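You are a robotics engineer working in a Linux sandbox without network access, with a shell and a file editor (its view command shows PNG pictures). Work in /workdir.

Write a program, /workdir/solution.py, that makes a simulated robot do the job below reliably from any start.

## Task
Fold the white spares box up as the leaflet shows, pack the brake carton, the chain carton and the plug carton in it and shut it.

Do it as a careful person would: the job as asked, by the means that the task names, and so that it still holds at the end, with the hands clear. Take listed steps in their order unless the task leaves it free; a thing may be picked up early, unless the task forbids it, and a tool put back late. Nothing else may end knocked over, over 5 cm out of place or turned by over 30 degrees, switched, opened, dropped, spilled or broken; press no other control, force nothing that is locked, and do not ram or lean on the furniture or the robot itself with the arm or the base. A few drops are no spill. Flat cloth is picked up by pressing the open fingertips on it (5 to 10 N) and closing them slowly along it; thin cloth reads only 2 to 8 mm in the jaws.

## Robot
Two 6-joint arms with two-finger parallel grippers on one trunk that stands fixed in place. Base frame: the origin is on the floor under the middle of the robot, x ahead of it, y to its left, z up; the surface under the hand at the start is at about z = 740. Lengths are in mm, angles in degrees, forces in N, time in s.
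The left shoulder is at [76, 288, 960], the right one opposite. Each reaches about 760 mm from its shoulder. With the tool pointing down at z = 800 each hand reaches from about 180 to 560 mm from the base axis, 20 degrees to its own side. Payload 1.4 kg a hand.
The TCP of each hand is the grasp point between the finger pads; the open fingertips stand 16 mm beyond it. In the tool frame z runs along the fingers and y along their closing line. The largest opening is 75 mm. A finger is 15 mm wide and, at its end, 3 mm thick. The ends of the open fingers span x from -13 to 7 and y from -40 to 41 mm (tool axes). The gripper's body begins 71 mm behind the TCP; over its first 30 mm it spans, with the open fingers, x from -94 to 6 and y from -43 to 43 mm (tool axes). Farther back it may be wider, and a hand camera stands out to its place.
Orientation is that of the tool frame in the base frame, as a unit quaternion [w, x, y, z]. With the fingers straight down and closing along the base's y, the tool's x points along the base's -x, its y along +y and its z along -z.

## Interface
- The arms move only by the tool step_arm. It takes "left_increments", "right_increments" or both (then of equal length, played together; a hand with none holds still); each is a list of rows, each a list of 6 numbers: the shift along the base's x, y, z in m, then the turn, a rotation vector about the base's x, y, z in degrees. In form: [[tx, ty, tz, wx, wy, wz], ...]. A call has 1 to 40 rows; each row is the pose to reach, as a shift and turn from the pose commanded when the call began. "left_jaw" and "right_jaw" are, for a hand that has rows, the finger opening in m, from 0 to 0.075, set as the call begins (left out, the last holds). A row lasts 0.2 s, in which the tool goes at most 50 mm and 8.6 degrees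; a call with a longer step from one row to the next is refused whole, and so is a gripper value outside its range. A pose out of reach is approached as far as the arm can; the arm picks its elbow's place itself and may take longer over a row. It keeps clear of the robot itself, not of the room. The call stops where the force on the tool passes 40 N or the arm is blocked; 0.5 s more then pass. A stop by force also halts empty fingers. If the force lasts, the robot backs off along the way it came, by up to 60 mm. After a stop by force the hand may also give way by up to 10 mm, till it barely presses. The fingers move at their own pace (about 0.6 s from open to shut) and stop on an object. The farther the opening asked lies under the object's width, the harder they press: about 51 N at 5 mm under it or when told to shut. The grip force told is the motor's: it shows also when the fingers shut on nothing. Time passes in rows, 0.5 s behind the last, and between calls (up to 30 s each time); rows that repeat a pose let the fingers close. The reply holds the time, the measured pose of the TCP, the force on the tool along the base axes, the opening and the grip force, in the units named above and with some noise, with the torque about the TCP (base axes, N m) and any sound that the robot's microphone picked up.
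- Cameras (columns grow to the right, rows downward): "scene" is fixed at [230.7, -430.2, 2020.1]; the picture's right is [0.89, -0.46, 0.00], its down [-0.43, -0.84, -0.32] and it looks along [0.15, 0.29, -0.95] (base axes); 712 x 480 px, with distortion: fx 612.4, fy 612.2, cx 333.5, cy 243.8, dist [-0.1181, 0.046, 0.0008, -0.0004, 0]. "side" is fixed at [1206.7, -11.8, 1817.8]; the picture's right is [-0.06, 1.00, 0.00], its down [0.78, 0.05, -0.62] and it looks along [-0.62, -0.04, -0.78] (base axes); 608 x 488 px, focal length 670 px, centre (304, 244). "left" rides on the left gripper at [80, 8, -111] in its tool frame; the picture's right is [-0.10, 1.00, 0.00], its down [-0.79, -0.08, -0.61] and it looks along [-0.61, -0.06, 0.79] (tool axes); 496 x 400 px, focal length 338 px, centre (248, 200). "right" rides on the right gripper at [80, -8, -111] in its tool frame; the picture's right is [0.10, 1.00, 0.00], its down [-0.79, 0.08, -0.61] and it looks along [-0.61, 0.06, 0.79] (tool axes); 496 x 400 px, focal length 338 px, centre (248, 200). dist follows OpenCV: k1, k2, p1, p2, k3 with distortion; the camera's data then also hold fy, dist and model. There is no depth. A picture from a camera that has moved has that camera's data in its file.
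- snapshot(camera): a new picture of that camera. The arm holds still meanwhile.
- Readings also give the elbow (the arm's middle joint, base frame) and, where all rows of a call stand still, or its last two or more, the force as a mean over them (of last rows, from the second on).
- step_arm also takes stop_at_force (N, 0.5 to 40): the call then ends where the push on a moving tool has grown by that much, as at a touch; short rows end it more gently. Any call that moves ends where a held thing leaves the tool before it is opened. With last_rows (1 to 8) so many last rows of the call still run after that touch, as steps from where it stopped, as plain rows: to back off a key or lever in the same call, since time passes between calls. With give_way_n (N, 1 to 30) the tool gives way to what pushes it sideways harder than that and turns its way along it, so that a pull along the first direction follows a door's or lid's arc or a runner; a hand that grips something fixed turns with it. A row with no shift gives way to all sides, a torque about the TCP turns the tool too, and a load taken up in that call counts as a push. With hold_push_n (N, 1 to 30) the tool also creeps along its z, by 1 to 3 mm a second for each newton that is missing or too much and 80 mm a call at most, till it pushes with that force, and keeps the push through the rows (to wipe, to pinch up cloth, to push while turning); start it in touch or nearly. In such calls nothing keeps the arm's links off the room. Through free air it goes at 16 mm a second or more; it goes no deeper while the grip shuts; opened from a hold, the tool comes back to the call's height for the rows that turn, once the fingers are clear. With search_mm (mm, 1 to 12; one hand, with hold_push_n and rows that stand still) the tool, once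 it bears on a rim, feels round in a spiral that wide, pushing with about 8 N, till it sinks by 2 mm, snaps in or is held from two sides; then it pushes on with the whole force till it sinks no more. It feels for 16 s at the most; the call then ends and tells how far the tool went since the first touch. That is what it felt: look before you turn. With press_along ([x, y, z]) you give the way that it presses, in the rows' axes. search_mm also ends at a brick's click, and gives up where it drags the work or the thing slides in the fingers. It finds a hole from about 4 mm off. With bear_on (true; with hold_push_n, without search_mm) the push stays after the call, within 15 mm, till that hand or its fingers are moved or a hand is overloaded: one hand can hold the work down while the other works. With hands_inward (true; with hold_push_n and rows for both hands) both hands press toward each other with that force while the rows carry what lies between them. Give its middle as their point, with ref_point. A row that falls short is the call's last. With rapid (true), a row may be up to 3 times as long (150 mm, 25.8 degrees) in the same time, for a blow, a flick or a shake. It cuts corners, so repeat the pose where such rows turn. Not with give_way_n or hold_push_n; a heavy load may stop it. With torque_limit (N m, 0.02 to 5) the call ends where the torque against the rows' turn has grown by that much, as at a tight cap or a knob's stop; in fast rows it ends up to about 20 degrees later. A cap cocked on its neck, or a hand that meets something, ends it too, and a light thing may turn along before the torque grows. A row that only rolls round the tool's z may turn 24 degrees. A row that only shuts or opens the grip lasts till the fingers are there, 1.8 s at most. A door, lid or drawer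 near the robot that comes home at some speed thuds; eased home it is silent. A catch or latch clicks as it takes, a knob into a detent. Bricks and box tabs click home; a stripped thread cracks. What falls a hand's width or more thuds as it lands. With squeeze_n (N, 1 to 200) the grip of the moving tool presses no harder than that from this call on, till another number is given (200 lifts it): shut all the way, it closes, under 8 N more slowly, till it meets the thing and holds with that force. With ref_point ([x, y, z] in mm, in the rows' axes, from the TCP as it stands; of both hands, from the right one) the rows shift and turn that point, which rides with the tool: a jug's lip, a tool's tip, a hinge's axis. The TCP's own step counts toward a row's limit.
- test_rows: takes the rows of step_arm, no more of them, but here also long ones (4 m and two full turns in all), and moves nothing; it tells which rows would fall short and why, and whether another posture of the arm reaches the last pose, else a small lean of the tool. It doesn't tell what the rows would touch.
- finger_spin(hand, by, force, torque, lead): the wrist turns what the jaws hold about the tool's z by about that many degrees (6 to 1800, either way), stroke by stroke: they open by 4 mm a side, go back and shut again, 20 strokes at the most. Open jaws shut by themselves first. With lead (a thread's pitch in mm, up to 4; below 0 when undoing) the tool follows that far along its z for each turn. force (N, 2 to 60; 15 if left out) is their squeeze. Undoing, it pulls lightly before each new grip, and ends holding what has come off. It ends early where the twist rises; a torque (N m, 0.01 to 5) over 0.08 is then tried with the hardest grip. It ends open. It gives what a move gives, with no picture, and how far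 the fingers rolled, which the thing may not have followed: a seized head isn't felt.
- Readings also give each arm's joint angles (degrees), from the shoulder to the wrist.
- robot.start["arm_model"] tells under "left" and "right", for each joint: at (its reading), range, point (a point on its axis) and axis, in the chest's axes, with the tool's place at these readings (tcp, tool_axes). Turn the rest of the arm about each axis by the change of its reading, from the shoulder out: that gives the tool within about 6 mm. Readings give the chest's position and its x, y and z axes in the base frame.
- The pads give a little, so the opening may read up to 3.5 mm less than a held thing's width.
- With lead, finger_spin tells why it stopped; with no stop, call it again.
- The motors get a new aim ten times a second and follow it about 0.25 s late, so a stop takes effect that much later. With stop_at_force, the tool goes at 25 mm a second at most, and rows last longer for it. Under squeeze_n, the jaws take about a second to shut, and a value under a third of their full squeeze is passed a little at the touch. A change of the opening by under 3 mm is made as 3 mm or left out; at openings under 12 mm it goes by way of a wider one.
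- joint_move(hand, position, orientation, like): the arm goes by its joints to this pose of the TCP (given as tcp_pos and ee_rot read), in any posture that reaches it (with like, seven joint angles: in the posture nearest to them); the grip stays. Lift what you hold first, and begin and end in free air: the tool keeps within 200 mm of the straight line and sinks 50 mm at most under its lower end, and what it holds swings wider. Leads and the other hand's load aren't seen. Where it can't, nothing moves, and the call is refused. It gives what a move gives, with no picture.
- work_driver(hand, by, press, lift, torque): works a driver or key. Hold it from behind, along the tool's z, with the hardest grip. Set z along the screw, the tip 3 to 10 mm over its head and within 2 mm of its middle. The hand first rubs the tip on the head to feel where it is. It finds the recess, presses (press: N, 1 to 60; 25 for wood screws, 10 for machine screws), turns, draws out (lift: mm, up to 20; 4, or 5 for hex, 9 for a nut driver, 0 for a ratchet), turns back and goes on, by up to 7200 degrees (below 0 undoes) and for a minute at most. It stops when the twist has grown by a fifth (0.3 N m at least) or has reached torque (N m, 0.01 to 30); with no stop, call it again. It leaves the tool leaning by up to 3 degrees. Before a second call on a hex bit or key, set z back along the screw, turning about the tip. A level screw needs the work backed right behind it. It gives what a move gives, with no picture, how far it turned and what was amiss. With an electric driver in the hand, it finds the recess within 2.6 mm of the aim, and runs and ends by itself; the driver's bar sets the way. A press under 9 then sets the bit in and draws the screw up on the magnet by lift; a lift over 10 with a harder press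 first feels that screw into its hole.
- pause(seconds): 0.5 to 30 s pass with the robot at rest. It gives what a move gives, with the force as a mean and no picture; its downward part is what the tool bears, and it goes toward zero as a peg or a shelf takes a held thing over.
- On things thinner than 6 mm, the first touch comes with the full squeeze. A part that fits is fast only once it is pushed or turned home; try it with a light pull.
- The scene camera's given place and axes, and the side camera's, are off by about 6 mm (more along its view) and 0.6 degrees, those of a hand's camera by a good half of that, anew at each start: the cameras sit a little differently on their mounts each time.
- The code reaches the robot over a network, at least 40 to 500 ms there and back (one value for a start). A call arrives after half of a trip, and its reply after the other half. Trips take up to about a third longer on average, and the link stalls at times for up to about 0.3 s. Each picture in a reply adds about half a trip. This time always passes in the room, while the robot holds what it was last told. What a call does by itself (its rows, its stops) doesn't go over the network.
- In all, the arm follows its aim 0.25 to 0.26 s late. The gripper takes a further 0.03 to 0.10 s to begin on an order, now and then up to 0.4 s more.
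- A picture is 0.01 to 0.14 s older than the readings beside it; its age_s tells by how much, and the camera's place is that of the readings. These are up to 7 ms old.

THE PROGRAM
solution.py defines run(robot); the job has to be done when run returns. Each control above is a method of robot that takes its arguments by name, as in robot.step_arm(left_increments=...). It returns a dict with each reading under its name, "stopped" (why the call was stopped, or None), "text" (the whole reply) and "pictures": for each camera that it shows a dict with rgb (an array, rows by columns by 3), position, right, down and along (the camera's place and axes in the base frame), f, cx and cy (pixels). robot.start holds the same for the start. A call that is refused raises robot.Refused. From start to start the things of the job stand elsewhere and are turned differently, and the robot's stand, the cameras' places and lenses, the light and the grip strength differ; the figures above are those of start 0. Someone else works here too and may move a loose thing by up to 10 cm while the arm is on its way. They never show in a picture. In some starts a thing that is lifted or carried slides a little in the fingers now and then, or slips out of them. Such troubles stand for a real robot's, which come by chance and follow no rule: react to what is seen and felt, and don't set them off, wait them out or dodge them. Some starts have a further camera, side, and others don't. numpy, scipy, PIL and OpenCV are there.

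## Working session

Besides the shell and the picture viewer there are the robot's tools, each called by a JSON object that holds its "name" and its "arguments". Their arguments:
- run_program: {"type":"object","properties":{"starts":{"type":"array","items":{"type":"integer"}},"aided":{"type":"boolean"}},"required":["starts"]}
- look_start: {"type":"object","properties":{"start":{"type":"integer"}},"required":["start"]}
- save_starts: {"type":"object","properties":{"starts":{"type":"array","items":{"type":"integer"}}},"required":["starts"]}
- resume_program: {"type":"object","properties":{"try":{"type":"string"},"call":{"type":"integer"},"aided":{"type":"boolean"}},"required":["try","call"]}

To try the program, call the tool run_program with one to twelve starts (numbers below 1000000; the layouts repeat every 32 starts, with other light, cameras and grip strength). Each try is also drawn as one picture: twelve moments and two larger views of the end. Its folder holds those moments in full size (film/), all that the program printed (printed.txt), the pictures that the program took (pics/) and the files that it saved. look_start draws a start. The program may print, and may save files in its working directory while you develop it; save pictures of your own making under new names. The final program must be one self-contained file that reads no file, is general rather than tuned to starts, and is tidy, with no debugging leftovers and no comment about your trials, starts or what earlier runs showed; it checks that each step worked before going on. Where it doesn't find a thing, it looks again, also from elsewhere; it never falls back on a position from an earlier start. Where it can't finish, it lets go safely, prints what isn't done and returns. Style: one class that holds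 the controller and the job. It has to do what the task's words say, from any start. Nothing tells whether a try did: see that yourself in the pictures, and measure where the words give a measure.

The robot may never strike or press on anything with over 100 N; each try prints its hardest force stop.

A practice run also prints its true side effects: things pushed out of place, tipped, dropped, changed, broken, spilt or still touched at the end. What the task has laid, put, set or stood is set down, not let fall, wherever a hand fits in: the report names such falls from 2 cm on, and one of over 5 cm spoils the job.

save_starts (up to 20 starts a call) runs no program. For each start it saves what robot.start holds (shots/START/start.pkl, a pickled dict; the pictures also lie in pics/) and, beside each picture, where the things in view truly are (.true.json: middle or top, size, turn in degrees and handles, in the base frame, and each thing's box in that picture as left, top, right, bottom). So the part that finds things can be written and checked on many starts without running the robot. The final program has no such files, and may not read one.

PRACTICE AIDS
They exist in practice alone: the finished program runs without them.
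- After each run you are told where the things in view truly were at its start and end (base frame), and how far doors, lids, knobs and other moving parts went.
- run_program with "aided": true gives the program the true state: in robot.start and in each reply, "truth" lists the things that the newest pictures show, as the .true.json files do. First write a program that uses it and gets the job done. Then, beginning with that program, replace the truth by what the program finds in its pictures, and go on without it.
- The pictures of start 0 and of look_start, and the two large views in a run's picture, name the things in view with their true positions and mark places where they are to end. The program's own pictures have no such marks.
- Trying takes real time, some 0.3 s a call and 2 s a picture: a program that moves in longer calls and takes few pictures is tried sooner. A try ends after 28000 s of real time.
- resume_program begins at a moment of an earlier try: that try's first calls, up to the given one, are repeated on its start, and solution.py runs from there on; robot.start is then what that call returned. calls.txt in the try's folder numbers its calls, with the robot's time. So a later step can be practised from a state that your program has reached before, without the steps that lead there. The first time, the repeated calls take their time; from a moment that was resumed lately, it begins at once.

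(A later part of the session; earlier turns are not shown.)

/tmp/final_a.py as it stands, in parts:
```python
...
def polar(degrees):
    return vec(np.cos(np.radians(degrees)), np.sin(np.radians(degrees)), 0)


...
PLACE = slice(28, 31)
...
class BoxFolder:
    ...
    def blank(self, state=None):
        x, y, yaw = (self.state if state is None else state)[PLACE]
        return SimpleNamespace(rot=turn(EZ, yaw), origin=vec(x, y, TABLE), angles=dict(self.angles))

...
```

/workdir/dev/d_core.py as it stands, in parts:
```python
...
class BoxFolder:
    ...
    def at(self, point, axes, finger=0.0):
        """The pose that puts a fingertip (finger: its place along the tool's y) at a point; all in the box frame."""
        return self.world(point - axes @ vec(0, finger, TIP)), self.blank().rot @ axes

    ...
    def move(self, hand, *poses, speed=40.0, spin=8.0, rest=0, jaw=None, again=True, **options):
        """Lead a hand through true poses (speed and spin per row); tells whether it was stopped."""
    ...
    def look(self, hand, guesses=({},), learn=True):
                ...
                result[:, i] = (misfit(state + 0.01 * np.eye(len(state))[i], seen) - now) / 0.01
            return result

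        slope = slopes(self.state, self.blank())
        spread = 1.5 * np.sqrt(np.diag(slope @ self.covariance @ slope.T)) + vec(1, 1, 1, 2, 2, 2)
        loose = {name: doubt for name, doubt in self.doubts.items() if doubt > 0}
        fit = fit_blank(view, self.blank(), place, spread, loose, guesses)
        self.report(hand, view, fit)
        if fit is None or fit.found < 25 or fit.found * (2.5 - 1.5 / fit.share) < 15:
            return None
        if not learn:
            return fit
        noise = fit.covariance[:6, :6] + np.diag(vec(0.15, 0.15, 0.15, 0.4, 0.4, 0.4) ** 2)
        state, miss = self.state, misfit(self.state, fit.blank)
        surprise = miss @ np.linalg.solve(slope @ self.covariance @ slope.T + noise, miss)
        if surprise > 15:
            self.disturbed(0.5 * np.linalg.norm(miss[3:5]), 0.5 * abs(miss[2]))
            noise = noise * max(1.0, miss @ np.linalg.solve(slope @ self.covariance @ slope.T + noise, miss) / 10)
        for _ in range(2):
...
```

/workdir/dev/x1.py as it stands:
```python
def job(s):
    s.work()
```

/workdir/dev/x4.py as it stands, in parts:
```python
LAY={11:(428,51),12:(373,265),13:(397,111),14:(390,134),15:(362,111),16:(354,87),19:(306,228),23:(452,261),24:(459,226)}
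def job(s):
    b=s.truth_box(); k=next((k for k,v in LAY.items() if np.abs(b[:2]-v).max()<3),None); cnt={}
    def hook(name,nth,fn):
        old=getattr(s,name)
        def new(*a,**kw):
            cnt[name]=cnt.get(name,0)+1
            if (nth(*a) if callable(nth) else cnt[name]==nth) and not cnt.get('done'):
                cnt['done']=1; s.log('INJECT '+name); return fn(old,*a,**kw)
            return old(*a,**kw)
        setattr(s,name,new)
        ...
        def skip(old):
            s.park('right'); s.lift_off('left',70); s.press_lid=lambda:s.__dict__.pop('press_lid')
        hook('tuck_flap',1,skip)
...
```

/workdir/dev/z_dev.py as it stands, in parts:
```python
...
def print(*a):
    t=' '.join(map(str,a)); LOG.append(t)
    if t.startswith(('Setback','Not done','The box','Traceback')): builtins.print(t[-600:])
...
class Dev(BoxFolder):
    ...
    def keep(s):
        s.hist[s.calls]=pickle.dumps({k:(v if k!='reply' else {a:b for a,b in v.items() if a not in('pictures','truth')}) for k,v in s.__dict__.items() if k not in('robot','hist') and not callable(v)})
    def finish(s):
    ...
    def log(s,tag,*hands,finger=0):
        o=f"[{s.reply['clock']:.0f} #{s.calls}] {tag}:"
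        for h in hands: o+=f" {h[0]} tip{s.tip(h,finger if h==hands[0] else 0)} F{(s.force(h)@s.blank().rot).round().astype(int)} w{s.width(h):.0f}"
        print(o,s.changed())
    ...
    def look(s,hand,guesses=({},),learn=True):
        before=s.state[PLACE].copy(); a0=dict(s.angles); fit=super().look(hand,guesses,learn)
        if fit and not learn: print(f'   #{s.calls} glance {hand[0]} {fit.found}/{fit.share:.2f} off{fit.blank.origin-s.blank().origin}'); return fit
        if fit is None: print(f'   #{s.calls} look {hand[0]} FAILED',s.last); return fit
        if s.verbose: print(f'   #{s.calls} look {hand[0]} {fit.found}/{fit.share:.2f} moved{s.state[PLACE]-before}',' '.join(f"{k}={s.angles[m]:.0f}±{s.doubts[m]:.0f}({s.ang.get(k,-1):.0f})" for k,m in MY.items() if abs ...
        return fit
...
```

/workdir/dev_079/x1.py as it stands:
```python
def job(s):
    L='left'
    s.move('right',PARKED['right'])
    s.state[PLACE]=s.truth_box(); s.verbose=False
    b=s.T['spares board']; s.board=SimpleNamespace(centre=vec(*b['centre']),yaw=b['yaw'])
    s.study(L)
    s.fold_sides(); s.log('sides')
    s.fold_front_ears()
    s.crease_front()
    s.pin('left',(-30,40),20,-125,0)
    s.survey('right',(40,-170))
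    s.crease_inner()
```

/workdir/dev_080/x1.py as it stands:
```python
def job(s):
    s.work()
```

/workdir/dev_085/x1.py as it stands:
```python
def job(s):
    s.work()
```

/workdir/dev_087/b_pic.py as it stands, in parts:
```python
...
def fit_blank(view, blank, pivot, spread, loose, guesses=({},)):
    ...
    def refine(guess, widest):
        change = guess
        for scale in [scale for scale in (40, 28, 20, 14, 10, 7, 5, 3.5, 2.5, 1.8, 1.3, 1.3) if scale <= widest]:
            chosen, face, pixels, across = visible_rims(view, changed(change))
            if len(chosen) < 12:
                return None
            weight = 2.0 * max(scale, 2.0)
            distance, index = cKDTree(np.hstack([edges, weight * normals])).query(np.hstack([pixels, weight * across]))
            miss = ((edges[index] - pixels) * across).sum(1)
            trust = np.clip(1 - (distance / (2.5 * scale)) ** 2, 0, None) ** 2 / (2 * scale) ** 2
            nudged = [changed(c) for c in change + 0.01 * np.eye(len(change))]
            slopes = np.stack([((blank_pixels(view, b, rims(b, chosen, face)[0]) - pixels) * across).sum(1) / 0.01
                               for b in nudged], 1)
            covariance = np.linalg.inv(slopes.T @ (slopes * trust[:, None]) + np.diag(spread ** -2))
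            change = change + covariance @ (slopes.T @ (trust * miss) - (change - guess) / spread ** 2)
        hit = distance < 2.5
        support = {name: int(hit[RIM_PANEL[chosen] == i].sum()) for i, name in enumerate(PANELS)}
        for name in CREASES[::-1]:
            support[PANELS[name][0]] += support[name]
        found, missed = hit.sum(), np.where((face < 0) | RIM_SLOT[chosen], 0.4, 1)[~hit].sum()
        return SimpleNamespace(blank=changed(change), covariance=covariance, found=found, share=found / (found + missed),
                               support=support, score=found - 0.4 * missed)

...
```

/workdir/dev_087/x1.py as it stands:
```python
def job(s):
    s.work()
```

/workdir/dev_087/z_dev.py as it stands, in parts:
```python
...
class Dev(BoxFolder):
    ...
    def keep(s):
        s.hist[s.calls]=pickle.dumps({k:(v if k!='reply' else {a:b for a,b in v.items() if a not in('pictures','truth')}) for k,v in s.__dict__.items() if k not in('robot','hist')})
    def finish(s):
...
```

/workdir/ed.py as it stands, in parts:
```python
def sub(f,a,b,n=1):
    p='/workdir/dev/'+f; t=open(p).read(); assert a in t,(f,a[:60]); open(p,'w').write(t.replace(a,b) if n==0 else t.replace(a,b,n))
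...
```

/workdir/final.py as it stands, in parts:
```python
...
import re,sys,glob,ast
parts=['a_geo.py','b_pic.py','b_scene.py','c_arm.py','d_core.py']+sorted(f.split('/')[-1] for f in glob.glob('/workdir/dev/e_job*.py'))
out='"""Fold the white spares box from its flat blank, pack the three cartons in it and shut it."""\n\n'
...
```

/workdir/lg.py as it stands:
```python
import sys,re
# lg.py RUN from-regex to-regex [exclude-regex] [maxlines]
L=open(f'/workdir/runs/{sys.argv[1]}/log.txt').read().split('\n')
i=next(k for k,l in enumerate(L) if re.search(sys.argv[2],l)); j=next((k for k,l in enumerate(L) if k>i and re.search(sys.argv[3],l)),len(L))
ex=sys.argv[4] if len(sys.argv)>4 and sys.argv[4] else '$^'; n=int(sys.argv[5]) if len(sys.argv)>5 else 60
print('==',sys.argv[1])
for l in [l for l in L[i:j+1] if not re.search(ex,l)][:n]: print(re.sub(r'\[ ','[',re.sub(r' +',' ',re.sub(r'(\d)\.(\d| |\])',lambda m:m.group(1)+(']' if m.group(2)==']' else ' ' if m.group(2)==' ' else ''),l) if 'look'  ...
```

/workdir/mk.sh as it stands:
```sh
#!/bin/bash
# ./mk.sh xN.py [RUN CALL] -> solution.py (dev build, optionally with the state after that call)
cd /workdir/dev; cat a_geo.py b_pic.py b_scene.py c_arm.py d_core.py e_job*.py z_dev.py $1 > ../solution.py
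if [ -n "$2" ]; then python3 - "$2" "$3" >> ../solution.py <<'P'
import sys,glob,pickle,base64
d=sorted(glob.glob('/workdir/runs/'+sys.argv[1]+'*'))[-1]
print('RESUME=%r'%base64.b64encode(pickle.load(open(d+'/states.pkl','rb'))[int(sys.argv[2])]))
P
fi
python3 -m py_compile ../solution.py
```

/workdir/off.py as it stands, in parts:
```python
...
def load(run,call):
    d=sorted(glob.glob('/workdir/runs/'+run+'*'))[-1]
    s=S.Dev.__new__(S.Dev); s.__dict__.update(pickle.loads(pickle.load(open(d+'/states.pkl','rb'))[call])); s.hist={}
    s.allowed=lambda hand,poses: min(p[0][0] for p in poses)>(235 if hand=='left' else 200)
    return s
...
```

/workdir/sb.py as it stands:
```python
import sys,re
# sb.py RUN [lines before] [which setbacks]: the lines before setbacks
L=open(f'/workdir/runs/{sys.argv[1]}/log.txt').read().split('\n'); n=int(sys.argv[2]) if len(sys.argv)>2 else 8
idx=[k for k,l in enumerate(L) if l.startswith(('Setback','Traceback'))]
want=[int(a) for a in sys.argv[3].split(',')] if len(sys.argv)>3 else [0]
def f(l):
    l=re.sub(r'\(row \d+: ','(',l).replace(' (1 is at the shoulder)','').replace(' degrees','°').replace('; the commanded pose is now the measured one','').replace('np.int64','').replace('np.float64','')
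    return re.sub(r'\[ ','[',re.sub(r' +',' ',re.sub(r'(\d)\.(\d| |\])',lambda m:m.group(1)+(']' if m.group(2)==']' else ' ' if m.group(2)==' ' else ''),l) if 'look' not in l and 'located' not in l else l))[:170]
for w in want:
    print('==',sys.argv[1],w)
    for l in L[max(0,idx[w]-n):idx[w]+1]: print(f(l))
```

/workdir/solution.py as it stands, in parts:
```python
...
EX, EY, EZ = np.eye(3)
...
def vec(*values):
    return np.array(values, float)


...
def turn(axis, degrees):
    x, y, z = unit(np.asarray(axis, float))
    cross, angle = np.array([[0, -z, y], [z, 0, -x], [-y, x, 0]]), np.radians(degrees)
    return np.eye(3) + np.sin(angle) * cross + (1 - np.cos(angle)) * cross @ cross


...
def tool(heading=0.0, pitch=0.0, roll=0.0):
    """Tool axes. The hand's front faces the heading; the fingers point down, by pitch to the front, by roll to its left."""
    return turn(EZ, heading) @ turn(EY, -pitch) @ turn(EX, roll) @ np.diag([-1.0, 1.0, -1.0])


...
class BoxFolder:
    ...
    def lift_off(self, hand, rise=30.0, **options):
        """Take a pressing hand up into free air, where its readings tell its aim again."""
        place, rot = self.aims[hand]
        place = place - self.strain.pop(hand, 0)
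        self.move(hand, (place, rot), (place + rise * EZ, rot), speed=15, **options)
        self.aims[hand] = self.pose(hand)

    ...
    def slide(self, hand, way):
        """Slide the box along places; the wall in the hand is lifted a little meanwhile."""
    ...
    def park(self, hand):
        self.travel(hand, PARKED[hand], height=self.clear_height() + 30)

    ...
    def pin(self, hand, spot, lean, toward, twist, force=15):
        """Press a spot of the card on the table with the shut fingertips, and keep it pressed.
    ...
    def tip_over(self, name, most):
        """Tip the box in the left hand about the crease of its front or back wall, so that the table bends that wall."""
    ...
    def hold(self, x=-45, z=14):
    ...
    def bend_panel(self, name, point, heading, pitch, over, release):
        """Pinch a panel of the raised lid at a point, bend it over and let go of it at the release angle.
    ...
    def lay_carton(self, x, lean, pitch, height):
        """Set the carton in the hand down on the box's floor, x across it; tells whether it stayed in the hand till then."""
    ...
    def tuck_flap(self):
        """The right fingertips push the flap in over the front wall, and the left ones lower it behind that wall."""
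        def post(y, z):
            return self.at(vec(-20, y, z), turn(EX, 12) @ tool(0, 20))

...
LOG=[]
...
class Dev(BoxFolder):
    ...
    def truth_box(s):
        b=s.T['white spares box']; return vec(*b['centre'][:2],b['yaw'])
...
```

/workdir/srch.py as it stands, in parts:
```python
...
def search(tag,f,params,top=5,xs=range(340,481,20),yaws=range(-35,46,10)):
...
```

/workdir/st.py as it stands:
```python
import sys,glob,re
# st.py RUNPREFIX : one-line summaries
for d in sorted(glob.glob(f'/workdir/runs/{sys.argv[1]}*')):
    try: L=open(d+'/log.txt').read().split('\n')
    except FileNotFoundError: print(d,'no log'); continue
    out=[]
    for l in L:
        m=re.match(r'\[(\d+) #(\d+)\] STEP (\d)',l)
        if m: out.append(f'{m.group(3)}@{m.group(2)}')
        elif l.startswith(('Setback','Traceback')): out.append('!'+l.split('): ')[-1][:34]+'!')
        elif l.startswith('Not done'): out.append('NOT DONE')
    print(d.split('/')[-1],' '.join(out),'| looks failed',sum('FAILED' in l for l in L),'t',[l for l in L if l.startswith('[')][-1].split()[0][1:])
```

```bash
cd /workdir && python3 - <<'P'
from ed import *
t=open('/workdir/dev/z_dev.py').read()
if 'callable(v)' not in t: sub('z_dev.py',"if k not in('robot','hist')})","if k not in('robot','hist') and not callable(v)})")
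P
grep -c "callable(v)" dev/z_dev.py; python3 st.py 088_start42; python3 st.py 088_start5[48]; python3 sb.py 088_start42 3; python3 lg.py 088_start42 "Setback" "STEP 0" "" 4
```

```text
1
088_start42 0@10 1@171 2@273 3@441 4@508 5@529 6@680 !the box has been moved! 5@735 6@735 7@783 | looks failed 5 t 1300
088_start54 0@10 1@169 2@272 3@399 4@462 5@484 6@638 7@717 | looks failed 1 t 1069
088_start58 0@10 1@169 2@273 3@348 4@412 5@433 6@592 7@669 | looks failed 2 t 996
== 088_start42 0
[1111 #720] gripped: r tip[112 -339 19] F[1 1 1] w39 
[1116 #722] over slot 12 lean 20: r tip[12 4 74] F[-3 -10 0] w39 
 #724 look r FAILED ((39), (0.7))
Setback (cartons packed): the box has been moved
== 088_start42
Setback (cartons packed): the box has been moved
[1135 #733] located [384.6 133.6 -20. ] 214/0.92: 
 #735 look l 131/0.88 moved[-3.2 4.2 0.1] 
[1140 #735] STEP 5: 
```

```bash
cd /workdir && grep -n "box(" runs/088_start42/log.txt | tail -8 | sed -E 's/:.*(box\([^)]*\)).*/ \1/' | tr '\n' ' '; python3 - <<'P'
import cv2,numpy as np,re
L=open('/workdir/runs/088_start42/log.txt').read().split('\n')
ns=[int(re.search(r'#(\d+)',L[i+1]).group(1)) for i,l in enumerate(L) if 'over slot' in l]
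print(ns)
cv2.imwrite('/tmp/a.png',np.hstack([cv2.imread(f'/workdir/runs/088_start42/look{n}.png') for n in (ns[0],ns[1],ns[-1])]))
P
```

```text
274 box(404, 156, 9, 0) 276 box(404, 162, 9, 0) 278 box(403, 169, 9, 0) 279 box(403, 170, 9, 0) 283 box(403, 169, 10, 0) 285 box(403, 168, 10, 0) 290 box(403, 166, 9, 0) 298 box(403, 165, 9, 0) [703, 724, 752, 775]
```

View /tmp/a.png

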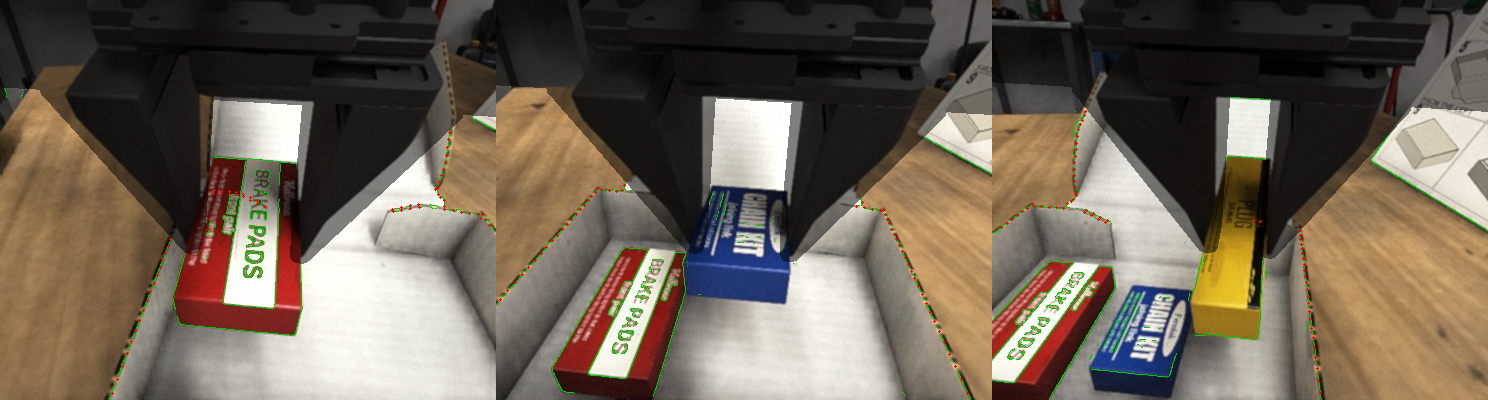

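```bash
cd /workdir && ./mk.sh x1.py && cat > g_.py <<'P'
import re,builtins,os
from off import *
rng=np.random.default_rng(0); good=[];bad=[]
for d in sorted(glob.glob('/workdir/runs/08[678]_*')):
    if not os.path.exists(d+'/states.pkl') or not os.path.exists(d+'/log.txt'): continue
    L=open(d+'/log.txt').read().split('\n'); ns=[int(re.search(r'#(\d+)',L[i+1]).group(1)) for i,l in enumerate(L) if 'over slot' in l]
    if not ns: continue
    H=pickle.load(open(d+'/states.pkl','rb'))
    for n in ns:
        if not os.path.exists(f'{d}/view{n:03d}.pkl'): continue
        s=S.Dev.__new__(S.Dev); s.__dict__.update(pickle.loads(H[n-1]))
        rgb,v,state,angles,doubts,tr=pickle.load(open(f'{d}/view{n:03d}.pkl','rb')); view=SimpleNamespace(rgb=rgb.astype(np.float32),**v)
        s.hand_view=lambda h:view; got=[]; s.report=lambda h,v,fit:got.append(fit)
        for k in range(4):
            s.state=state.copy(); s.angles=dict(angles); sh=np.zeros(3)
            if k: sh=np.r_[rng.uniform(30,100)*polar(rng.uniform(0,360))[:2],rng.uniform(-10,10)]; s.state[PLACE]+=sh
            S.BoxFolder.look(s,'right',learn=False); f=got[-1]
            r=(0,0,99) if f is None else (int(f.found),round(float(f.share),2),round(float(np.linalg.norm(f.blank.origin-s.blank().origin))))
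            (bad if k else good).append(r)
g=np.array(good);b=np.array(bad)
builtins.print(len(g),'good: lowest found',sorted(g[:,0])[:5],'share',sorted(g[:,1])[:5],'off',sorted(g[:,2])[-4:])
for fm,sm,om in ((25,.7,20),(25,.55,20),(20,.5,15),(20,.45,12)):
    builtins.print(fm,sm,om,'accept good',((g[:,0]>=fm)&(g[:,1]>=sm)&(g[:,2]<om)).mean().round(2),'accept moved',((b[:,0]>=fm)&(b[:,1]>=sm)&(b[:,2]<om)).mean().round(2),len(b))
P
timeout 400 python3 g_.py | sed 's/np.float64//g'
```

```text
43 good: lowest found [(39.0), (41.0), (42.0), (43.0), (43.0)] share [(0.7), (0.7), (0.7), (0.71), (0.71)] off [(5.0), (5.0), (6.0), (6.0)]
25 0.7 20 accept good 1.0 accept moved 0.0 129
25 0.55 20 accept good 1.0 accept moved 0.01 129
20 0.5 15 accept good 1.0 accept moved 0.02 129
20 0.45 12 accept good 1.0 accept moved 0.02 129
```

```bash
cd /workdir && python3 - <<'P'
from ed import *
sub('d_core.py','''        if fit is None or fit.found < 25 or fit.found * (2.5 - 1.5 / fit.share) < 15:
            return None
''','''        if fit is None or fit.found < max(25, 1.4 * fit.missed) or (learn and fit.found - 1.5 * fit.missed < 15):
            return None
''')
sub('b_pic.py','''found=found, share=found / (found + missed),
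                               support=support, score''','''found=found, missed=missed,
                               share=found / (found + missed), support=support, score''')
sub('x4.py',"b=s.truth_box(); k=","b=s.truth_box() if s.T else np.zeros(3); k=")
sub('x4.py',"s.park('right'); s.lift_off('left',70); s.press_lid=lambda:s.__dict__.pop('press_lid')",
 "post=lambda y,z:s.at(vec(-20,y,z),turn(EX,12)@tool(0,20)); s.move('right',post(-118,66),jaw=0); s.move('right',post(-130,100))")
P
./mk.sh x4.py && python3 - <<'P'
import builtins
from off import *
# dry run of the hooks with a stand-in robot
for k,(call,go) in {11:(640,lambda s:s.lay_carton(0,20,20,6)),12:(640,lambda s:[s.lay_carton(0,20,20,6) for _ in (0,1)]),13:(740,lambda s:s.tuck_flap()),14:(385,lambda s:s.hold()),
   15:(455,lambda s:[s.tip_over('back',92) for _ in (0,1)]),19:(330,lambda s:s.pin('left',(-30,40),20,-125,0,20)),23:(560,lambda s:s.slide('left',[s.state[PLACE]+i for i in range(6)])),24:(560,lambda s:[s.bend_panel('flap',(0,286,0),0,0,102,62) for _ in range(3)])}.items():
    s=load('087_start8',call); del s.allowed; s.angles['left wing']=60
    s.reply={**s.reply,'right_width':40,'left_width':2}
    rep=lambda **a:{'text':'','stopped':None}
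    s.robot=SimpleNamespace(step_arm=rep,test_rows=rep,pause=rep); s.stays=lambda h:True
    s.T['white spares box']={'centre':[*S.LAY[k],741],'yaw':0,'tilt':0}; s.work=lambda:go(s); S.LOG.clear()
    try: S.job(s); r='ok'
    except Setback as e: r=str(e)
    builtins.print(k,r,any('INJECT' in l for l in S.LOG),s.calls-call,end=' | ')
P
```

```text
11 ok True 10 | 12 ok True 16 | 13 ok True 2 | 14 the front wall is not in the hand True 7 | 15 ok True 8 | 19 ok True 5 | 23 ok True 7 | 24 ok True 36 | 
```

```bash
cd /workdir; ls; ls runs | tail -15; wc -l solution.py dev/*.py; cat x4.py
```

```text
__pycache__
blank_med.npy
dev
dev_079
dev_080
dev_085
dev_087
ed.py
final.py
g_.py
kin.py
lay.py
lg.py
lib0.py
loc.py
looks.py
mk.sh
mont.py
off.py
ortho.py
pics
pr.sh
reg.py
regd.py
regv.py
runs
sb.py
shots
solution.py
srch.py
st.py
start0
t1.py
t2.py
t3.py
t4.py
tr.py
vw.py
w2_.py
w_.py
087_start7
087_start8
087_start9
088_start42
088_start43
088_start44
088_start45
088_start46
088_start47
088_start48
088_start51
088_start54
088_start55
088_start56
088_start58
  1914 solution.py
   176 dev/a_geo.py
   194 dev/b_pic.py
   116 dev/b_scene.py
    81 dev/base.py
    72 dev/c_arm.py
   258 dev/d_core.py
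    29 dev/e1.py
    18 dev/e2.py
    24 dev/e3.py
    14 dev/e4.py
    15 dev/e5.py
   315 dev/e_job1.py
    88 dev/e_job2.py
   117 dev/e_job3.py
   128 dev/e_job4.py
   162 dev/e_job5.py
    75 dev/e_job6.py
   104 dev/e_job7.py
   354 dev/geo.py
    46 dev/solver.py
     1 dev/x0.py
     2 dev/x1.py
     7 dev/x2.py
    18 dev/x3.py
    42 dev/x4.py
    67 dev/z_dev.py
  4437 totalcat: x4.py: No such file or directory
```

```bash
cd /workdir; cat mk.sh; cat dev/x4.py; tail -50 solution.py | head -10; python3 -c "import ast;ast.parse(open('solution.py').read())"
```

```text
#!/bin/bash
# ./mk.sh xN.py [RUN CALL] -> solution.py (dev build, optionally with the state after that call)
cd /workdir/dev; cat a_geo.py b_pic.py b_scene.py c_arm.py d_core.py e_job*.py z_dev.py $1 > ../solution.py
if [ -n "$2" ]; then python3 - "$2" "$3" >> ../solution.py <<'P'
import sys,glob,pickle,base64
d=sorted(glob.glob('/workdir/runs/'+sys.argv[1]+'*'))[-1]
print('RESUME=%r'%base64.b64encode(pickle.load(open(d+'/states.pkl','rb'))[int(sys.argv[2])]))
P
fi
python3 -m py_compile ../solution.py
LAY={11:(428,51),12:(373,265),13:(397,111),14:(390,134),15:(362,111),16:(354,87),19:(306,228),23:(452,261),24:(459,226)}
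def job(s):
    b=s.truth_box() if s.T else np.zeros(3); k=next((k for k,v in LAY.items() if np.abs(b[:2]-v).max()<3),None); cnt={}
    def hook(name,nth,fn):
        old=getattr(s,name)
        def new(*a,**kw):
            cnt[name]=cnt.get(name,0)+1
            if (nth(*a) if callable(nth) else cnt[name]==nth) and not cnt.get('done'):
                cnt['done']=1; s.log('INJECT '+name); return fn(old,*a,**kw)
            return old(*a,**kw)
        setattr(s,name,new)
    def displaced(d):
        def fn(old,*a,**kw):
            s.state[PLACE]+=d; return old(*a,**kw)
        return fn
    def with_move(cond,share,jaw):
        def fn(old,*a,**kw):
            mv=s.move
            def new(hand,*poses,**o):
                if not cond(hand,poses,o): return mv(hand,*poses,**o)
                del s.move
                if len(poses)<=4:
                    (p,r),(q,t)=poses[0],poses[1]; mv(hand,(p,r),(p+share*(q-p),matrix(share*rotvec(t@r.T))@r),**o)
                else: mv(hand,*poses[:int(share*len(poses))],**o)
                mv(hand,rest=3,jaw=jaw); mv(hand,rest=4,jaw=0) if jaw>60 else (mv(hand,(s.aims[hand][0]+45*EZ,s.aims[hand][1]),jaw=jaw),mv(hand,rest=4,jaw=0))
                s.log('lost',hand); return True
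            s.move=new; return old(*a,**kw)
        return fn
    carry=lambda h,p,o:o.get('speed')==25
    if k==11: hook('lay_carton',1,with_move(carry,0.45,75))
    if k==16: hook('lay_carton',3,with_move(carry,0.85,75))
    if k==12: hook('lay_carton',2,displaced(vec(-50,70,12)))
    if k==13:
        def skip(old):
            post=lambda y,z:s.at(vec(-20,y,z),turn(EX,12)@tool(0,20)); s.move('right',post(-118,66),jaw=0); s.move('right',post(-130,100))
        hook('tuck_flap',1,skip)
    if k==14: hook('hold',1,displaced(vec(60,-50,10)))
    if k==15: hook('tip_over',2,with_move(lambda h,p,o:len(p)>4,0.5,40))
    if k==19: hook('pin',lambda h,spot,*a:spot==(-30,40),displaced(vec(40,80,-15)))
    if k==23: hook('slide',lambda h,w:h=='left' and s.angles['left wing']>45,with_move(lambda h,p,o:len(p)>4,0.5,40))
    if k==24: hook('bend_panel',3,displaced(vec(45,-30,8)))
    s.work()
        if fit is None: print(f'   #{s.calls} look {hand[0]} FAILED',s.last); return fit
        if s.verbose: print(f'   #{s.calls} look {hand[0]} {fit.found}/{fit.share:.2f} moved{s.state[PLACE]-before}',' '.join(f"{k}={s.angles[m]:.0f}±{s.doubts[m]:.0f}({s.ang.get(k,-1):.0f})" for k,m in MY.items() if abs(s.angles[m]-a0[m])>3 or abs(s.angles[m]-s.ang.get(k,s.angles[m]))>4))
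        return fit
def run(robot):
    s=Dev(robot)
    try: job(s)
    except Exception: print('Traceback '+traceback.format_exc()[-580:])
    s.finish()
LAY={11:(428,51),12:(373,265),13:(397,111),14:(390,134),15:(362,111),16:(354,87),19:(306,228),23:(452,261),24:(459,226)}
def job(s):
```

```bash
cd /workdir/dev; cat a_geo.py b_pic.py
```

```text
import heapq
from contextlib import suppress
from functools import cache
from itertools import product
from types import SimpleNamespace

import cv2
import numpy as np
from scipy import ndimage
from scipy.optimize import least_squares
from scipy.spatial import cKDTree
from scipy.spatial.transform import Rotation

TABLE = 740.0
CARD = 3.0
EX, EY, EZ = np.eye(3)


# ---------------------------------------------------------------- geometry

def vec(*values):
    return np.array(values, float)


def unit(v):
    return v / np.linalg.norm(v, axis=-1, keepdims=True)


def turn(axis, degrees):
    x, y, z = unit(np.asarray(axis, float))
    cross, angle = np.array([[0, -z, y], [z, 0, -x], [-y, x, 0]]), np.radians(degrees)
    return np.eye(3) + np.sin(angle) * cross + (1 - np.cos(angle)) * cross @ cross


def rotvec(matrix):
    return Rotation.from_matrix(matrix).as_rotvec(degrees=True)


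def matrix(degrees):
    return Rotation.from_rotvec(np.array(degrees, float), degrees=True).as_matrix()


def from_quaternion(q):
    return Rotation.from_quat([*q[1:], q[0]]).as_matrix()


def polar(degrees):
    return vec(np.cos(np.radians(degrees)), np.sin(np.radians(degrees)), 0)


def bearing(v):
    return np.degrees(np.arctan2(v[1], v[0]))


def wrap(degrees):
    return (degrees + 180) % 360 - 180


def tool(heading=0.0, pitch=0.0, roll=0.0):
    """Tool axes. The hand's front faces the heading; the fingers point down, by pitch to the front, by roll to its left."""
    return turn(EZ, heading) @ turn(EY, -pitch) @ turn(EX, roll) @ np.diag([-1.0, 1.0, -1.0])


# ---------------------------------------------------------------- the blank
# Box frame: origin under the middle of the floor, x to the right, y to the lid, z up.

def mirrored(points):
    return [(-x, y) for x, y in points]


def symmetric(points):
    return points + mirrored(points)[::-1]


def blank_panels():
    """name: (parent, a point of the crease, direction from the crease into the panel, convex outline)."""
    panels = {
        'floor': (None, (0, 0), (0, 1), symmetric([(96.5, -76.5), (96.5, 76.5)])),
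        'front': ('floor', (0, -76.5), (0, -1), symmetric([(96.5, -124.5), (96.5, -76.5)])),
        'top': ('front', (0, -124.5), (0, -1), symmetric([(93.5, -130.8), (93.5, -124.5)])),
        'inner': ('top', (0, -130.8), (0, -1), symmetric([(91, -178), (93.5, -130.8)])),
        'back': ('floor', (0, 76.5), (0, 1), symmetric([(96.5, 76.5), (96.5, 124.8)])),
        'lid': ('back', (0, 124.8), (0, 1), symmetric([(92.7, 124.8), (92.7, 268)])),
        'flap': ('lid', (0, 268), (0, 1), symmetric([(86, 268), (76, 308)])),
    }
    for side, sign in (('left', -1), ('right', 1)):
        flip = mirrored if sign < 0 else list
        panels[side + ' side'] = ('floor', (sign * 96.5, 0), (sign, 0),
                                  flip([(96.5, -73.5), (144.5, -73.5), (144.5, 73.5), (96.5, 73.5)]))
        panels[side + ' front ear'] = (side + ' side', (0, -73.5), (0, -1),
                                       flip([(100, -73.5), (100, -133.5), (133, -133.5), (143, -113), (143, -73.5)]))
        panels[side + ' back ear'] = (side + ' side', (0, 73.5), (0, 1),
                                      flip([(100, 73.5), (143, 73.5), (143, 109), (133, 128.5), (100, 128.5)]))
        panels[side + ' wing'] = ('lid', (sign * 92.7, 0), (sign, 0),
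                                  flip([(92.7, 130.5), (100, 132.5), (109, 139), (116, 147), (125, 161), (132.5, 176),
                                        (132.5, 245), (92.7, 261)]))
    return panels


PANELS = blank_panels()
CREASES = [name for name in PANELS if name != 'floor']


def anticlockwise(points):
    points = np.array(points, float)
    return points if cv2.contourArea(points.astype(np.float32), True) > 0 else points[::-1]


OUTLINES = {name: anticlockwise(panel[3]) for name, panel in PANELS.items()}


def within(outline, xy, margin=0.0):
    """Which of the flat points lie within a convex anticlockwise outline."""
    along = unit(np.roll(outline, -1, 0) - outline)
    outward = np.stack([along[:, 1], -along[:, 0]], 1)
    return (xy @ outward.T - (outline * outward).sum(1) < margin).all(-1)


def rim_samples(step=5.0):
    """Points on the rims of all panels: panel, flat place, outward direction, whether the rim is a cut, whether a slot's."""
    rims = [(name, outline, 1) for name, outline in OUTLINES.items()]
    for sign in (-1, 1):
        slot = [(sign * 35, -72.7), (sign * 71.5, -72.7), (sign * 71.5, -68.3), (sign * 35, -68.3)]
        rims.append(('floor', anticlockwise(slot), -1))
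    rows = []
    for name, outline, facing in rims:
        for a, b in zip(outline, np.roll(outline, -1, 0)):
            count = max(1, round(np.linalg.norm(b - a) / step))
            along = unit(b - a)
            outward = facing * vec(along[1], -along[0])
            for share in (np.arange(count) + 0.5) / count:
                point = a + share * (b - a)
                cut = facing < 0 or not any(within(o, point + outward) for o in OUTLINES.values())
                if name == 'inner' and outward[1] < -0.9 and 36 < abs(point[0]) < 70:
                    point = point + CARD * outward
                rows.append((list(PANELS).index(name), *point, *outward, cut, facing < 0))
    rows = np.array(rows, float)
    flat = np.zeros((len(rows), 1))
    return rows[:, 0].astype(int), np.hstack([rows[:, 1:3], flat]), np.hstack([rows[:, 3:5], flat]), rows[:, 5] > 0, rows[:, 6] > 0


RIM_PANEL, RIM_POINT, RIM_OUT, RIM_CUT, RIM_SLOT = rim_samples()


def panel_frames(angles):
    """For each panel the rotation and shift that take its flat mid-plane into the box frame."""
    frames = {}
    for name, (parent, point, inward, _) in PANELS.items():
        if parent is None:
            frames[name] = np.eye(3), vec(0, 0, CARD / 2)
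            continue
        rot, shift = frames[parent]
        fold, point = turn(np.cross(vec(*inward, 0), EZ), angles[name]), vec(*point, 0)
        frames[name] = rot @ fold, shift + rot @ (point - fold @ point)
    return frames


def card_points(angles):
    """Points all over the card (box frame)."""
    grid = np.mgrid[-140:141:20, -170:301:20, 0:1].reshape(3, -1).T
    return np.vstack([np.vstack([RIM_POINT[RIM_PANEL == i][::2], grid[within(OUTLINES[name], grid[:, :2])]]) @ rot.T + shift
                      for i, (name, (rot, shift)) in enumerate(panel_frames(angles).items())])


def card_depth(frames, eye, rays):
    """Per panel, at how many ray lengths from the eye each ray meets it (infinite where it does not)."""
    depths = []
    for name, (rot, shift) in frames.items():
        origin, along = (eye - shift) @ rot, rays @ rot
        origin[2] -= np.sign(origin[2]) * CARD / 2
        reach = -origin[2] / np.where(np.abs(along[:, 2]) < 1e-9, 1e-9, along[:, 2])
        hit = within(OUTLINES[name], origin[:2] + reach[:, None] * along[:, :2], 0.3) & (reach > 0)
        depths.append(np.where(hit, reach, np.inf))
    return np.array(depths)


# ---------------------------------------------------------------- pictures

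def view_of(picture):
    axes = np.array([picture['right'], picture['down'], picture['along']], float).T
    rgb = np.asarray(picture['rgb'], np.float32)
    dist = picture.get('dist')
    return SimpleNamespace(rgb=rgb, eye=vec(*picture['position']), axes=Rotation.from_matrix(axes).as_matrix(),
                           focal=vec(picture['f'], picture.get('fy', picture['f'])), centre=vec(picture['cx'], picture['cy']),
                           dist=np.zeros(5) if dist is None else vec(*dist), blind=np.zeros(rgb.shape[:2], np.uint8))


def project(view, points):
    local = (points - view.eye) @ view.axes
    depth = np.maximum(local[..., 2], 1.0)
    x, y = local[..., 0] / depth, local[..., 1] / depth
    k1, k2, p1, p2, k3 = view.dist
    r2 = np.minimum(x * x + y * y, 1.5)
    gain = 1 + r2 * (k1 + r2 * (k2 + r2 * k3))
    x, y = x * gain + 2 * p1 * x * y + p2 * (r2 + 2 * x * x), y * gain + p1 * (r2 + 2 * y * y) + 2 * p2 * x * y
    return np.stack([x, y], -1) * view.focal + view.centre


def sees(view, pixels, border=4):
    height, width = view.blind.shape
    u, v = np.round(pixels).astype(int).T
    inside = (u >= border) & (u < width - border) & (v >= border) & (v < height - border)
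    return inside & (view.blind[np.clip(v, 0, height - 1), np.clip(u, 0, width - 1)] == 0)


def hide(view, points, margin):
    """Leave out the part of the picture that a convex body covers."""
    hull = cv2.convexHull(np.round(np.clip(project(view, points), -3000, 3000)).astype(np.int32))
    cv2.fillPoly(view.blind, [hull], 1)
    cv2.polylines(view.blind, [hull], True, 1, 2 * margin)


def balanced(view):
    """The picture scaled so that the white card is about 1 in each colour."""
    smooth = cv2.GaussianBlur(view.rgb, (0, 0), 1.5).reshape(-1, 3)
    blue = smooth[:, 2]
    return view.rgb / np.median(smooth[blue >= 0.9 * np.percentile(blue, 98)], 0)


def sample(image, pixels):
    return ndimage.map_coordinates(image, pixels.T[::-1], order=1, mode='nearest')


def card_edges(view):
    """Pixels where white card borders on brown (the table or a cut edge), and the directions out of the card."""
    colour = cv2.GaussianBlur(balanced(view), (0, 0), 0.8)
    level = np.sqrt(colour[..., 2])
    gx, gy = (cv2.Sobel(level, cv2.CV_32F, *order, scale=1 / 8) for order in ((1, 0), (0, 1)))
    strength = np.hypot(gx, gy)
    v, u = np.nonzero((strength > 0.018) & (view.blind == 0))
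    place, here = np.stack([u, v], 1).astype(float), strength[v, u]
    out = -np.stack([gx[v, u], gy[v, u]], 1) / here[:, None]
    before, after = sample(strength, place - out), sample(strength, place + out)
    brown = (colour[..., 0] - colour[..., 2]) / (colour[..., 0] + colour[..., 2] + 0.04)
    inner = sample(brown, place - 3.5 * out)
    outer = np.maximum(sample(brown, place + 1.5 * out), sample(brown, place + 3 * out))
    keep = (here >= before) & (here > after) & (inner < 0.16) & (outer > inner + 0.06)
    keep &= sample(colour[..., 2], place - 3 * out) > 0.3
    shift = 0.5 * (before - after) / np.minimum(before - 2 * here + after, -1e-6)
    return (place + np.clip(shift, -0.5, 0.5)[:, None] * out)[keep], out[keep].astype(float)


def rims(blank, chosen, face):
    """Rim points on the upper (1) or lower (-1) face of the card, in the box frame, with their outward and face directions."""
    rots, shifts = (np.array(part)[RIM_PANEL[chosen]] for part in zip(*panel_frames(blank.angles).values()))
    normal = face[:, None] * rots[:, :, 2]
    points = np.einsum('nij,nj->ni', rots, RIM_POINT[chosen]) + shifts + CARD / 2 * normal
    return points, np.einsum('nij,nj->ni', rots, RIM_OUT[chosen]), normal


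def blank_pixels(view, blank, points):
    return project(view, blank.origin + points @ blank.rot.T)


def visible_rims(view, blank):
    """The rim points where white should border on brown, their faces, their pixels and the way to the brown in the picture."""
    chosen, face = np.tile(np.arange(len(RIM_POINT)), 2), np.repeat([1, -1], len(RIM_POINT))
    points, out, normal = rims(blank, chosen, face)
    frames, eye = panel_frames(blank.angles), (view.eye - blank.origin) @ blank.rot
    pixels, rays = blank_pixels(view, blank, points), points - eye
    distance = np.linalg.norm(rays, axis=1)
    faced = -(rays * normal).sum(1) > 0.15 * distance
    near = -(rays * out).sum(1)
    cut_shows = RIM_CUT[chosen] & (near * CARD * view.focal[0] > 2.2 * distance ** 2)
    keep = np.flatnonzero(sees(view, pixels) & (faced | cut_shows))
    clear = card_depth(frames, eye, rays[keep]).min(0) > 1 - 2.5 / distance[keep]
    far_cut = RIM_CUT[chosen] & (near < 0)
    past = rays + np.where(faced[:, None], 4 * out - CARD * normal * ~far_cut[:, None], 2 * normal)
    on_card = np.isfinite(card_depth(frames, eye, past[keep]).min(0)) & ~RIM_SLOT[chosen[keep]]
    keep = keep[clear & np.where(faced[keep], cut_shows[keep] | ~on_card, on_card)]
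    brownward = np.where(faced[:, None], out, -normal)[keep]
    along = blank_pixels(view, blank, (points + np.cross(normal, out))[keep]) - pixels[keep]
    across = unit(np.stack([along[:, 1], -along[:, 0]], 1) + 1e-9)
    across *= np.sign((across * (blank_pixels(view, blank, points[keep] + brownward) - pixels[keep])).sum(1))[:, None]
    return chosen[keep], face[keep], pixels[keep], across


def fit_blank(view, blank, pivot, spread, loose, guesses=({},)):
    """Fit the blank's rims to the edges in a view; None where too little of it shows.

    spread is the doubt of its pose (three turns about the pivot, three shifts), loose that of single creases;
    a guess names creases that start from another angle."""
    edges, normals = card_edges(view)
    spread = vec(*spread, *loose.values())

    def changed(change):
        tilt = matrix(change[:3])
        angles = {**blank.angles, **{name: blank.angles[name] + c for name, c in zip(loose, change[6:])}}
        return SimpleNamespace(rot=tilt @ blank.rot, origin=pivot + tilt @ (blank.origin - pivot) + change[3:6], angles=angles)

    def refine(guess, widest):
        change = guess
        for scale in [scale for scale in (40, 28, 20, 14, 10, 7, 5, 3.5, 2.5, 1.8, 1.3, 1.3) if scale <= widest]:
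            chosen, face, pixels, across = visible_rims(view, changed(change))
            if len(chosen) < 12:
                return None
            weight = 2.0 * max(scale, 2.0)
            distance, index = cKDTree(np.hstack([edges, weight * normals])).query(np.hstack([pixels, weight * across]))
            miss = ((edges[index] - pixels) * across).sum(1)
            trust = np.clip(1 - (distance / (2.5 * scale)) ** 2, 0, None) ** 2 / (2 * scale) ** 2
            nudged = [changed(c) for c in change + 0.01 * np.eye(len(change))]
            slopes = np.stack([((blank_pixels(view, b, rims(b, chosen, face)[0]) - pixels) * across).sum(1) / 0.01
                               for b in nudged], 1)
            covariance = np.linalg.inv(slopes.T @ (slopes * trust[:, None]) + np.diag(spread ** -2))
            change = change + covariance @ (slopes.T @ (trust * miss) - (change - guess) / spread ** 2)
        hit = distance < 2.5
        support = {name: int(hit[RIM_PANEL[chosen] == i].sum()) for i, name in enumerate(PANELS)}
        for name in CREASES[::-1]:
            support[PANELS[name][0]] += support[name]
        found, missed = hit.sum(), np.where((face < 0) | RIM_SLOT[chosen], 0.4, 1)[~hit].sum()
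        return SimpleNamespace(blank=changed(change), covariance=covariance, found=found, missed=missed,
                               share=found / (found + missed), support=support, score=found - 0.4 * missed)

    if len(edges) < 20:
        return None
    best = None
    for widest in (10, 20, 40):
        for guess in guesses:
            fit = refine(vec(*np.zeros(6), *(guess.get(name, blank.angles[name]) - blank.angles[name] for name in loose)), widest)
            if fit and (best is None or fit.score > best.score):
                best = fit
        if best and best.share > 0.8:
            break
    return best


def finger_body(width, sign):
    """Corners of one finger in tool axes."""
    half = width / 2
    corners = [(6, half, 16), (-6, half, 16), (6, half + 3, 16), (-6, half + 3, 16), (6, half + 12, -15),
               (6, half, -70), (6, half + 30, -62), (-88, half, -62), (-88, half + 30, -62)]
    return np.array(corners) * vec(1, sign, 1)


PALM = np.array([(x, y, z) for x in (9, -94) for y in (-80, 80) for z in (-66, -85)], float)
WRIST = np.array([(x, y, z) for x in (105, -94) for y in (-55, 55) for z in (-85, -260)], float)
CAMERA = np.array([(105, y, -111) for y in (-20, 20)], float)


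def fingertip_pixel(view, expected):
    """The end of the dark finger that reaches up into the picture near the expected pixel, or None."""
    u, v = np.round(expected).astype(int)
    window = cv2.GaussianBlur(view.rgb[v - 35:v + 45, u - 45:u + 45].max(2), (0, 0), 0.7)
    finger, ground = np.percentile(window[-12:], 10), np.percentile(window[:20], 30)
    if ground < 1.6 * finger:
        return None
    _, labels = cv2.connectedComponents((window < finger + 0.35 * (ground - finger)).astype(np.uint8))
    counts = np.bincount(labels[-1], minlength=2)
    counts[0] = 0
    rows, columns = np.nonzero(labels == counts.argmax())
    end = rows <= rows.min() + 2
    if not counts.any() or rows.min() < 5 or np.ptp(columns[end]) > 12 or (rows <= rows.min() + 12).sum() > 260:
        return None
    return vec(u - 45 + columns[end].mean(), v - 35 + rows.min() - 0.5)


def mount_offset(view, position, rot, width):
    """How far the hand's camera sits from its given place (tool axes), judged by the open fingertips; None if unseen."""
    tips = position + np.array([(6, sign * (width / 2 + 1.9), 16) for sign in (-1, 1)]) @ rot.T
    seen = [fingertip_pixel(view, pixel) for pixel in project(view, tips)]
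    if any(pixel is None for pixel in seen):
        return None
    offset = np.zeros(3)
    for _ in range(4):
        now = project(view, tips - rot @ offset)
        slopes = np.stack([(project(view, tips - rot @ (offset + step)) - now).ravel() for step in np.eye(3)], 1)
        offset += np.linalg.lstsq(slopes, (seen - now).ravel(), rcond=None)[0]
    return offset if np.abs(seen - now).max() < 2 and np.linalg.norm(offset) < 20 else None
```

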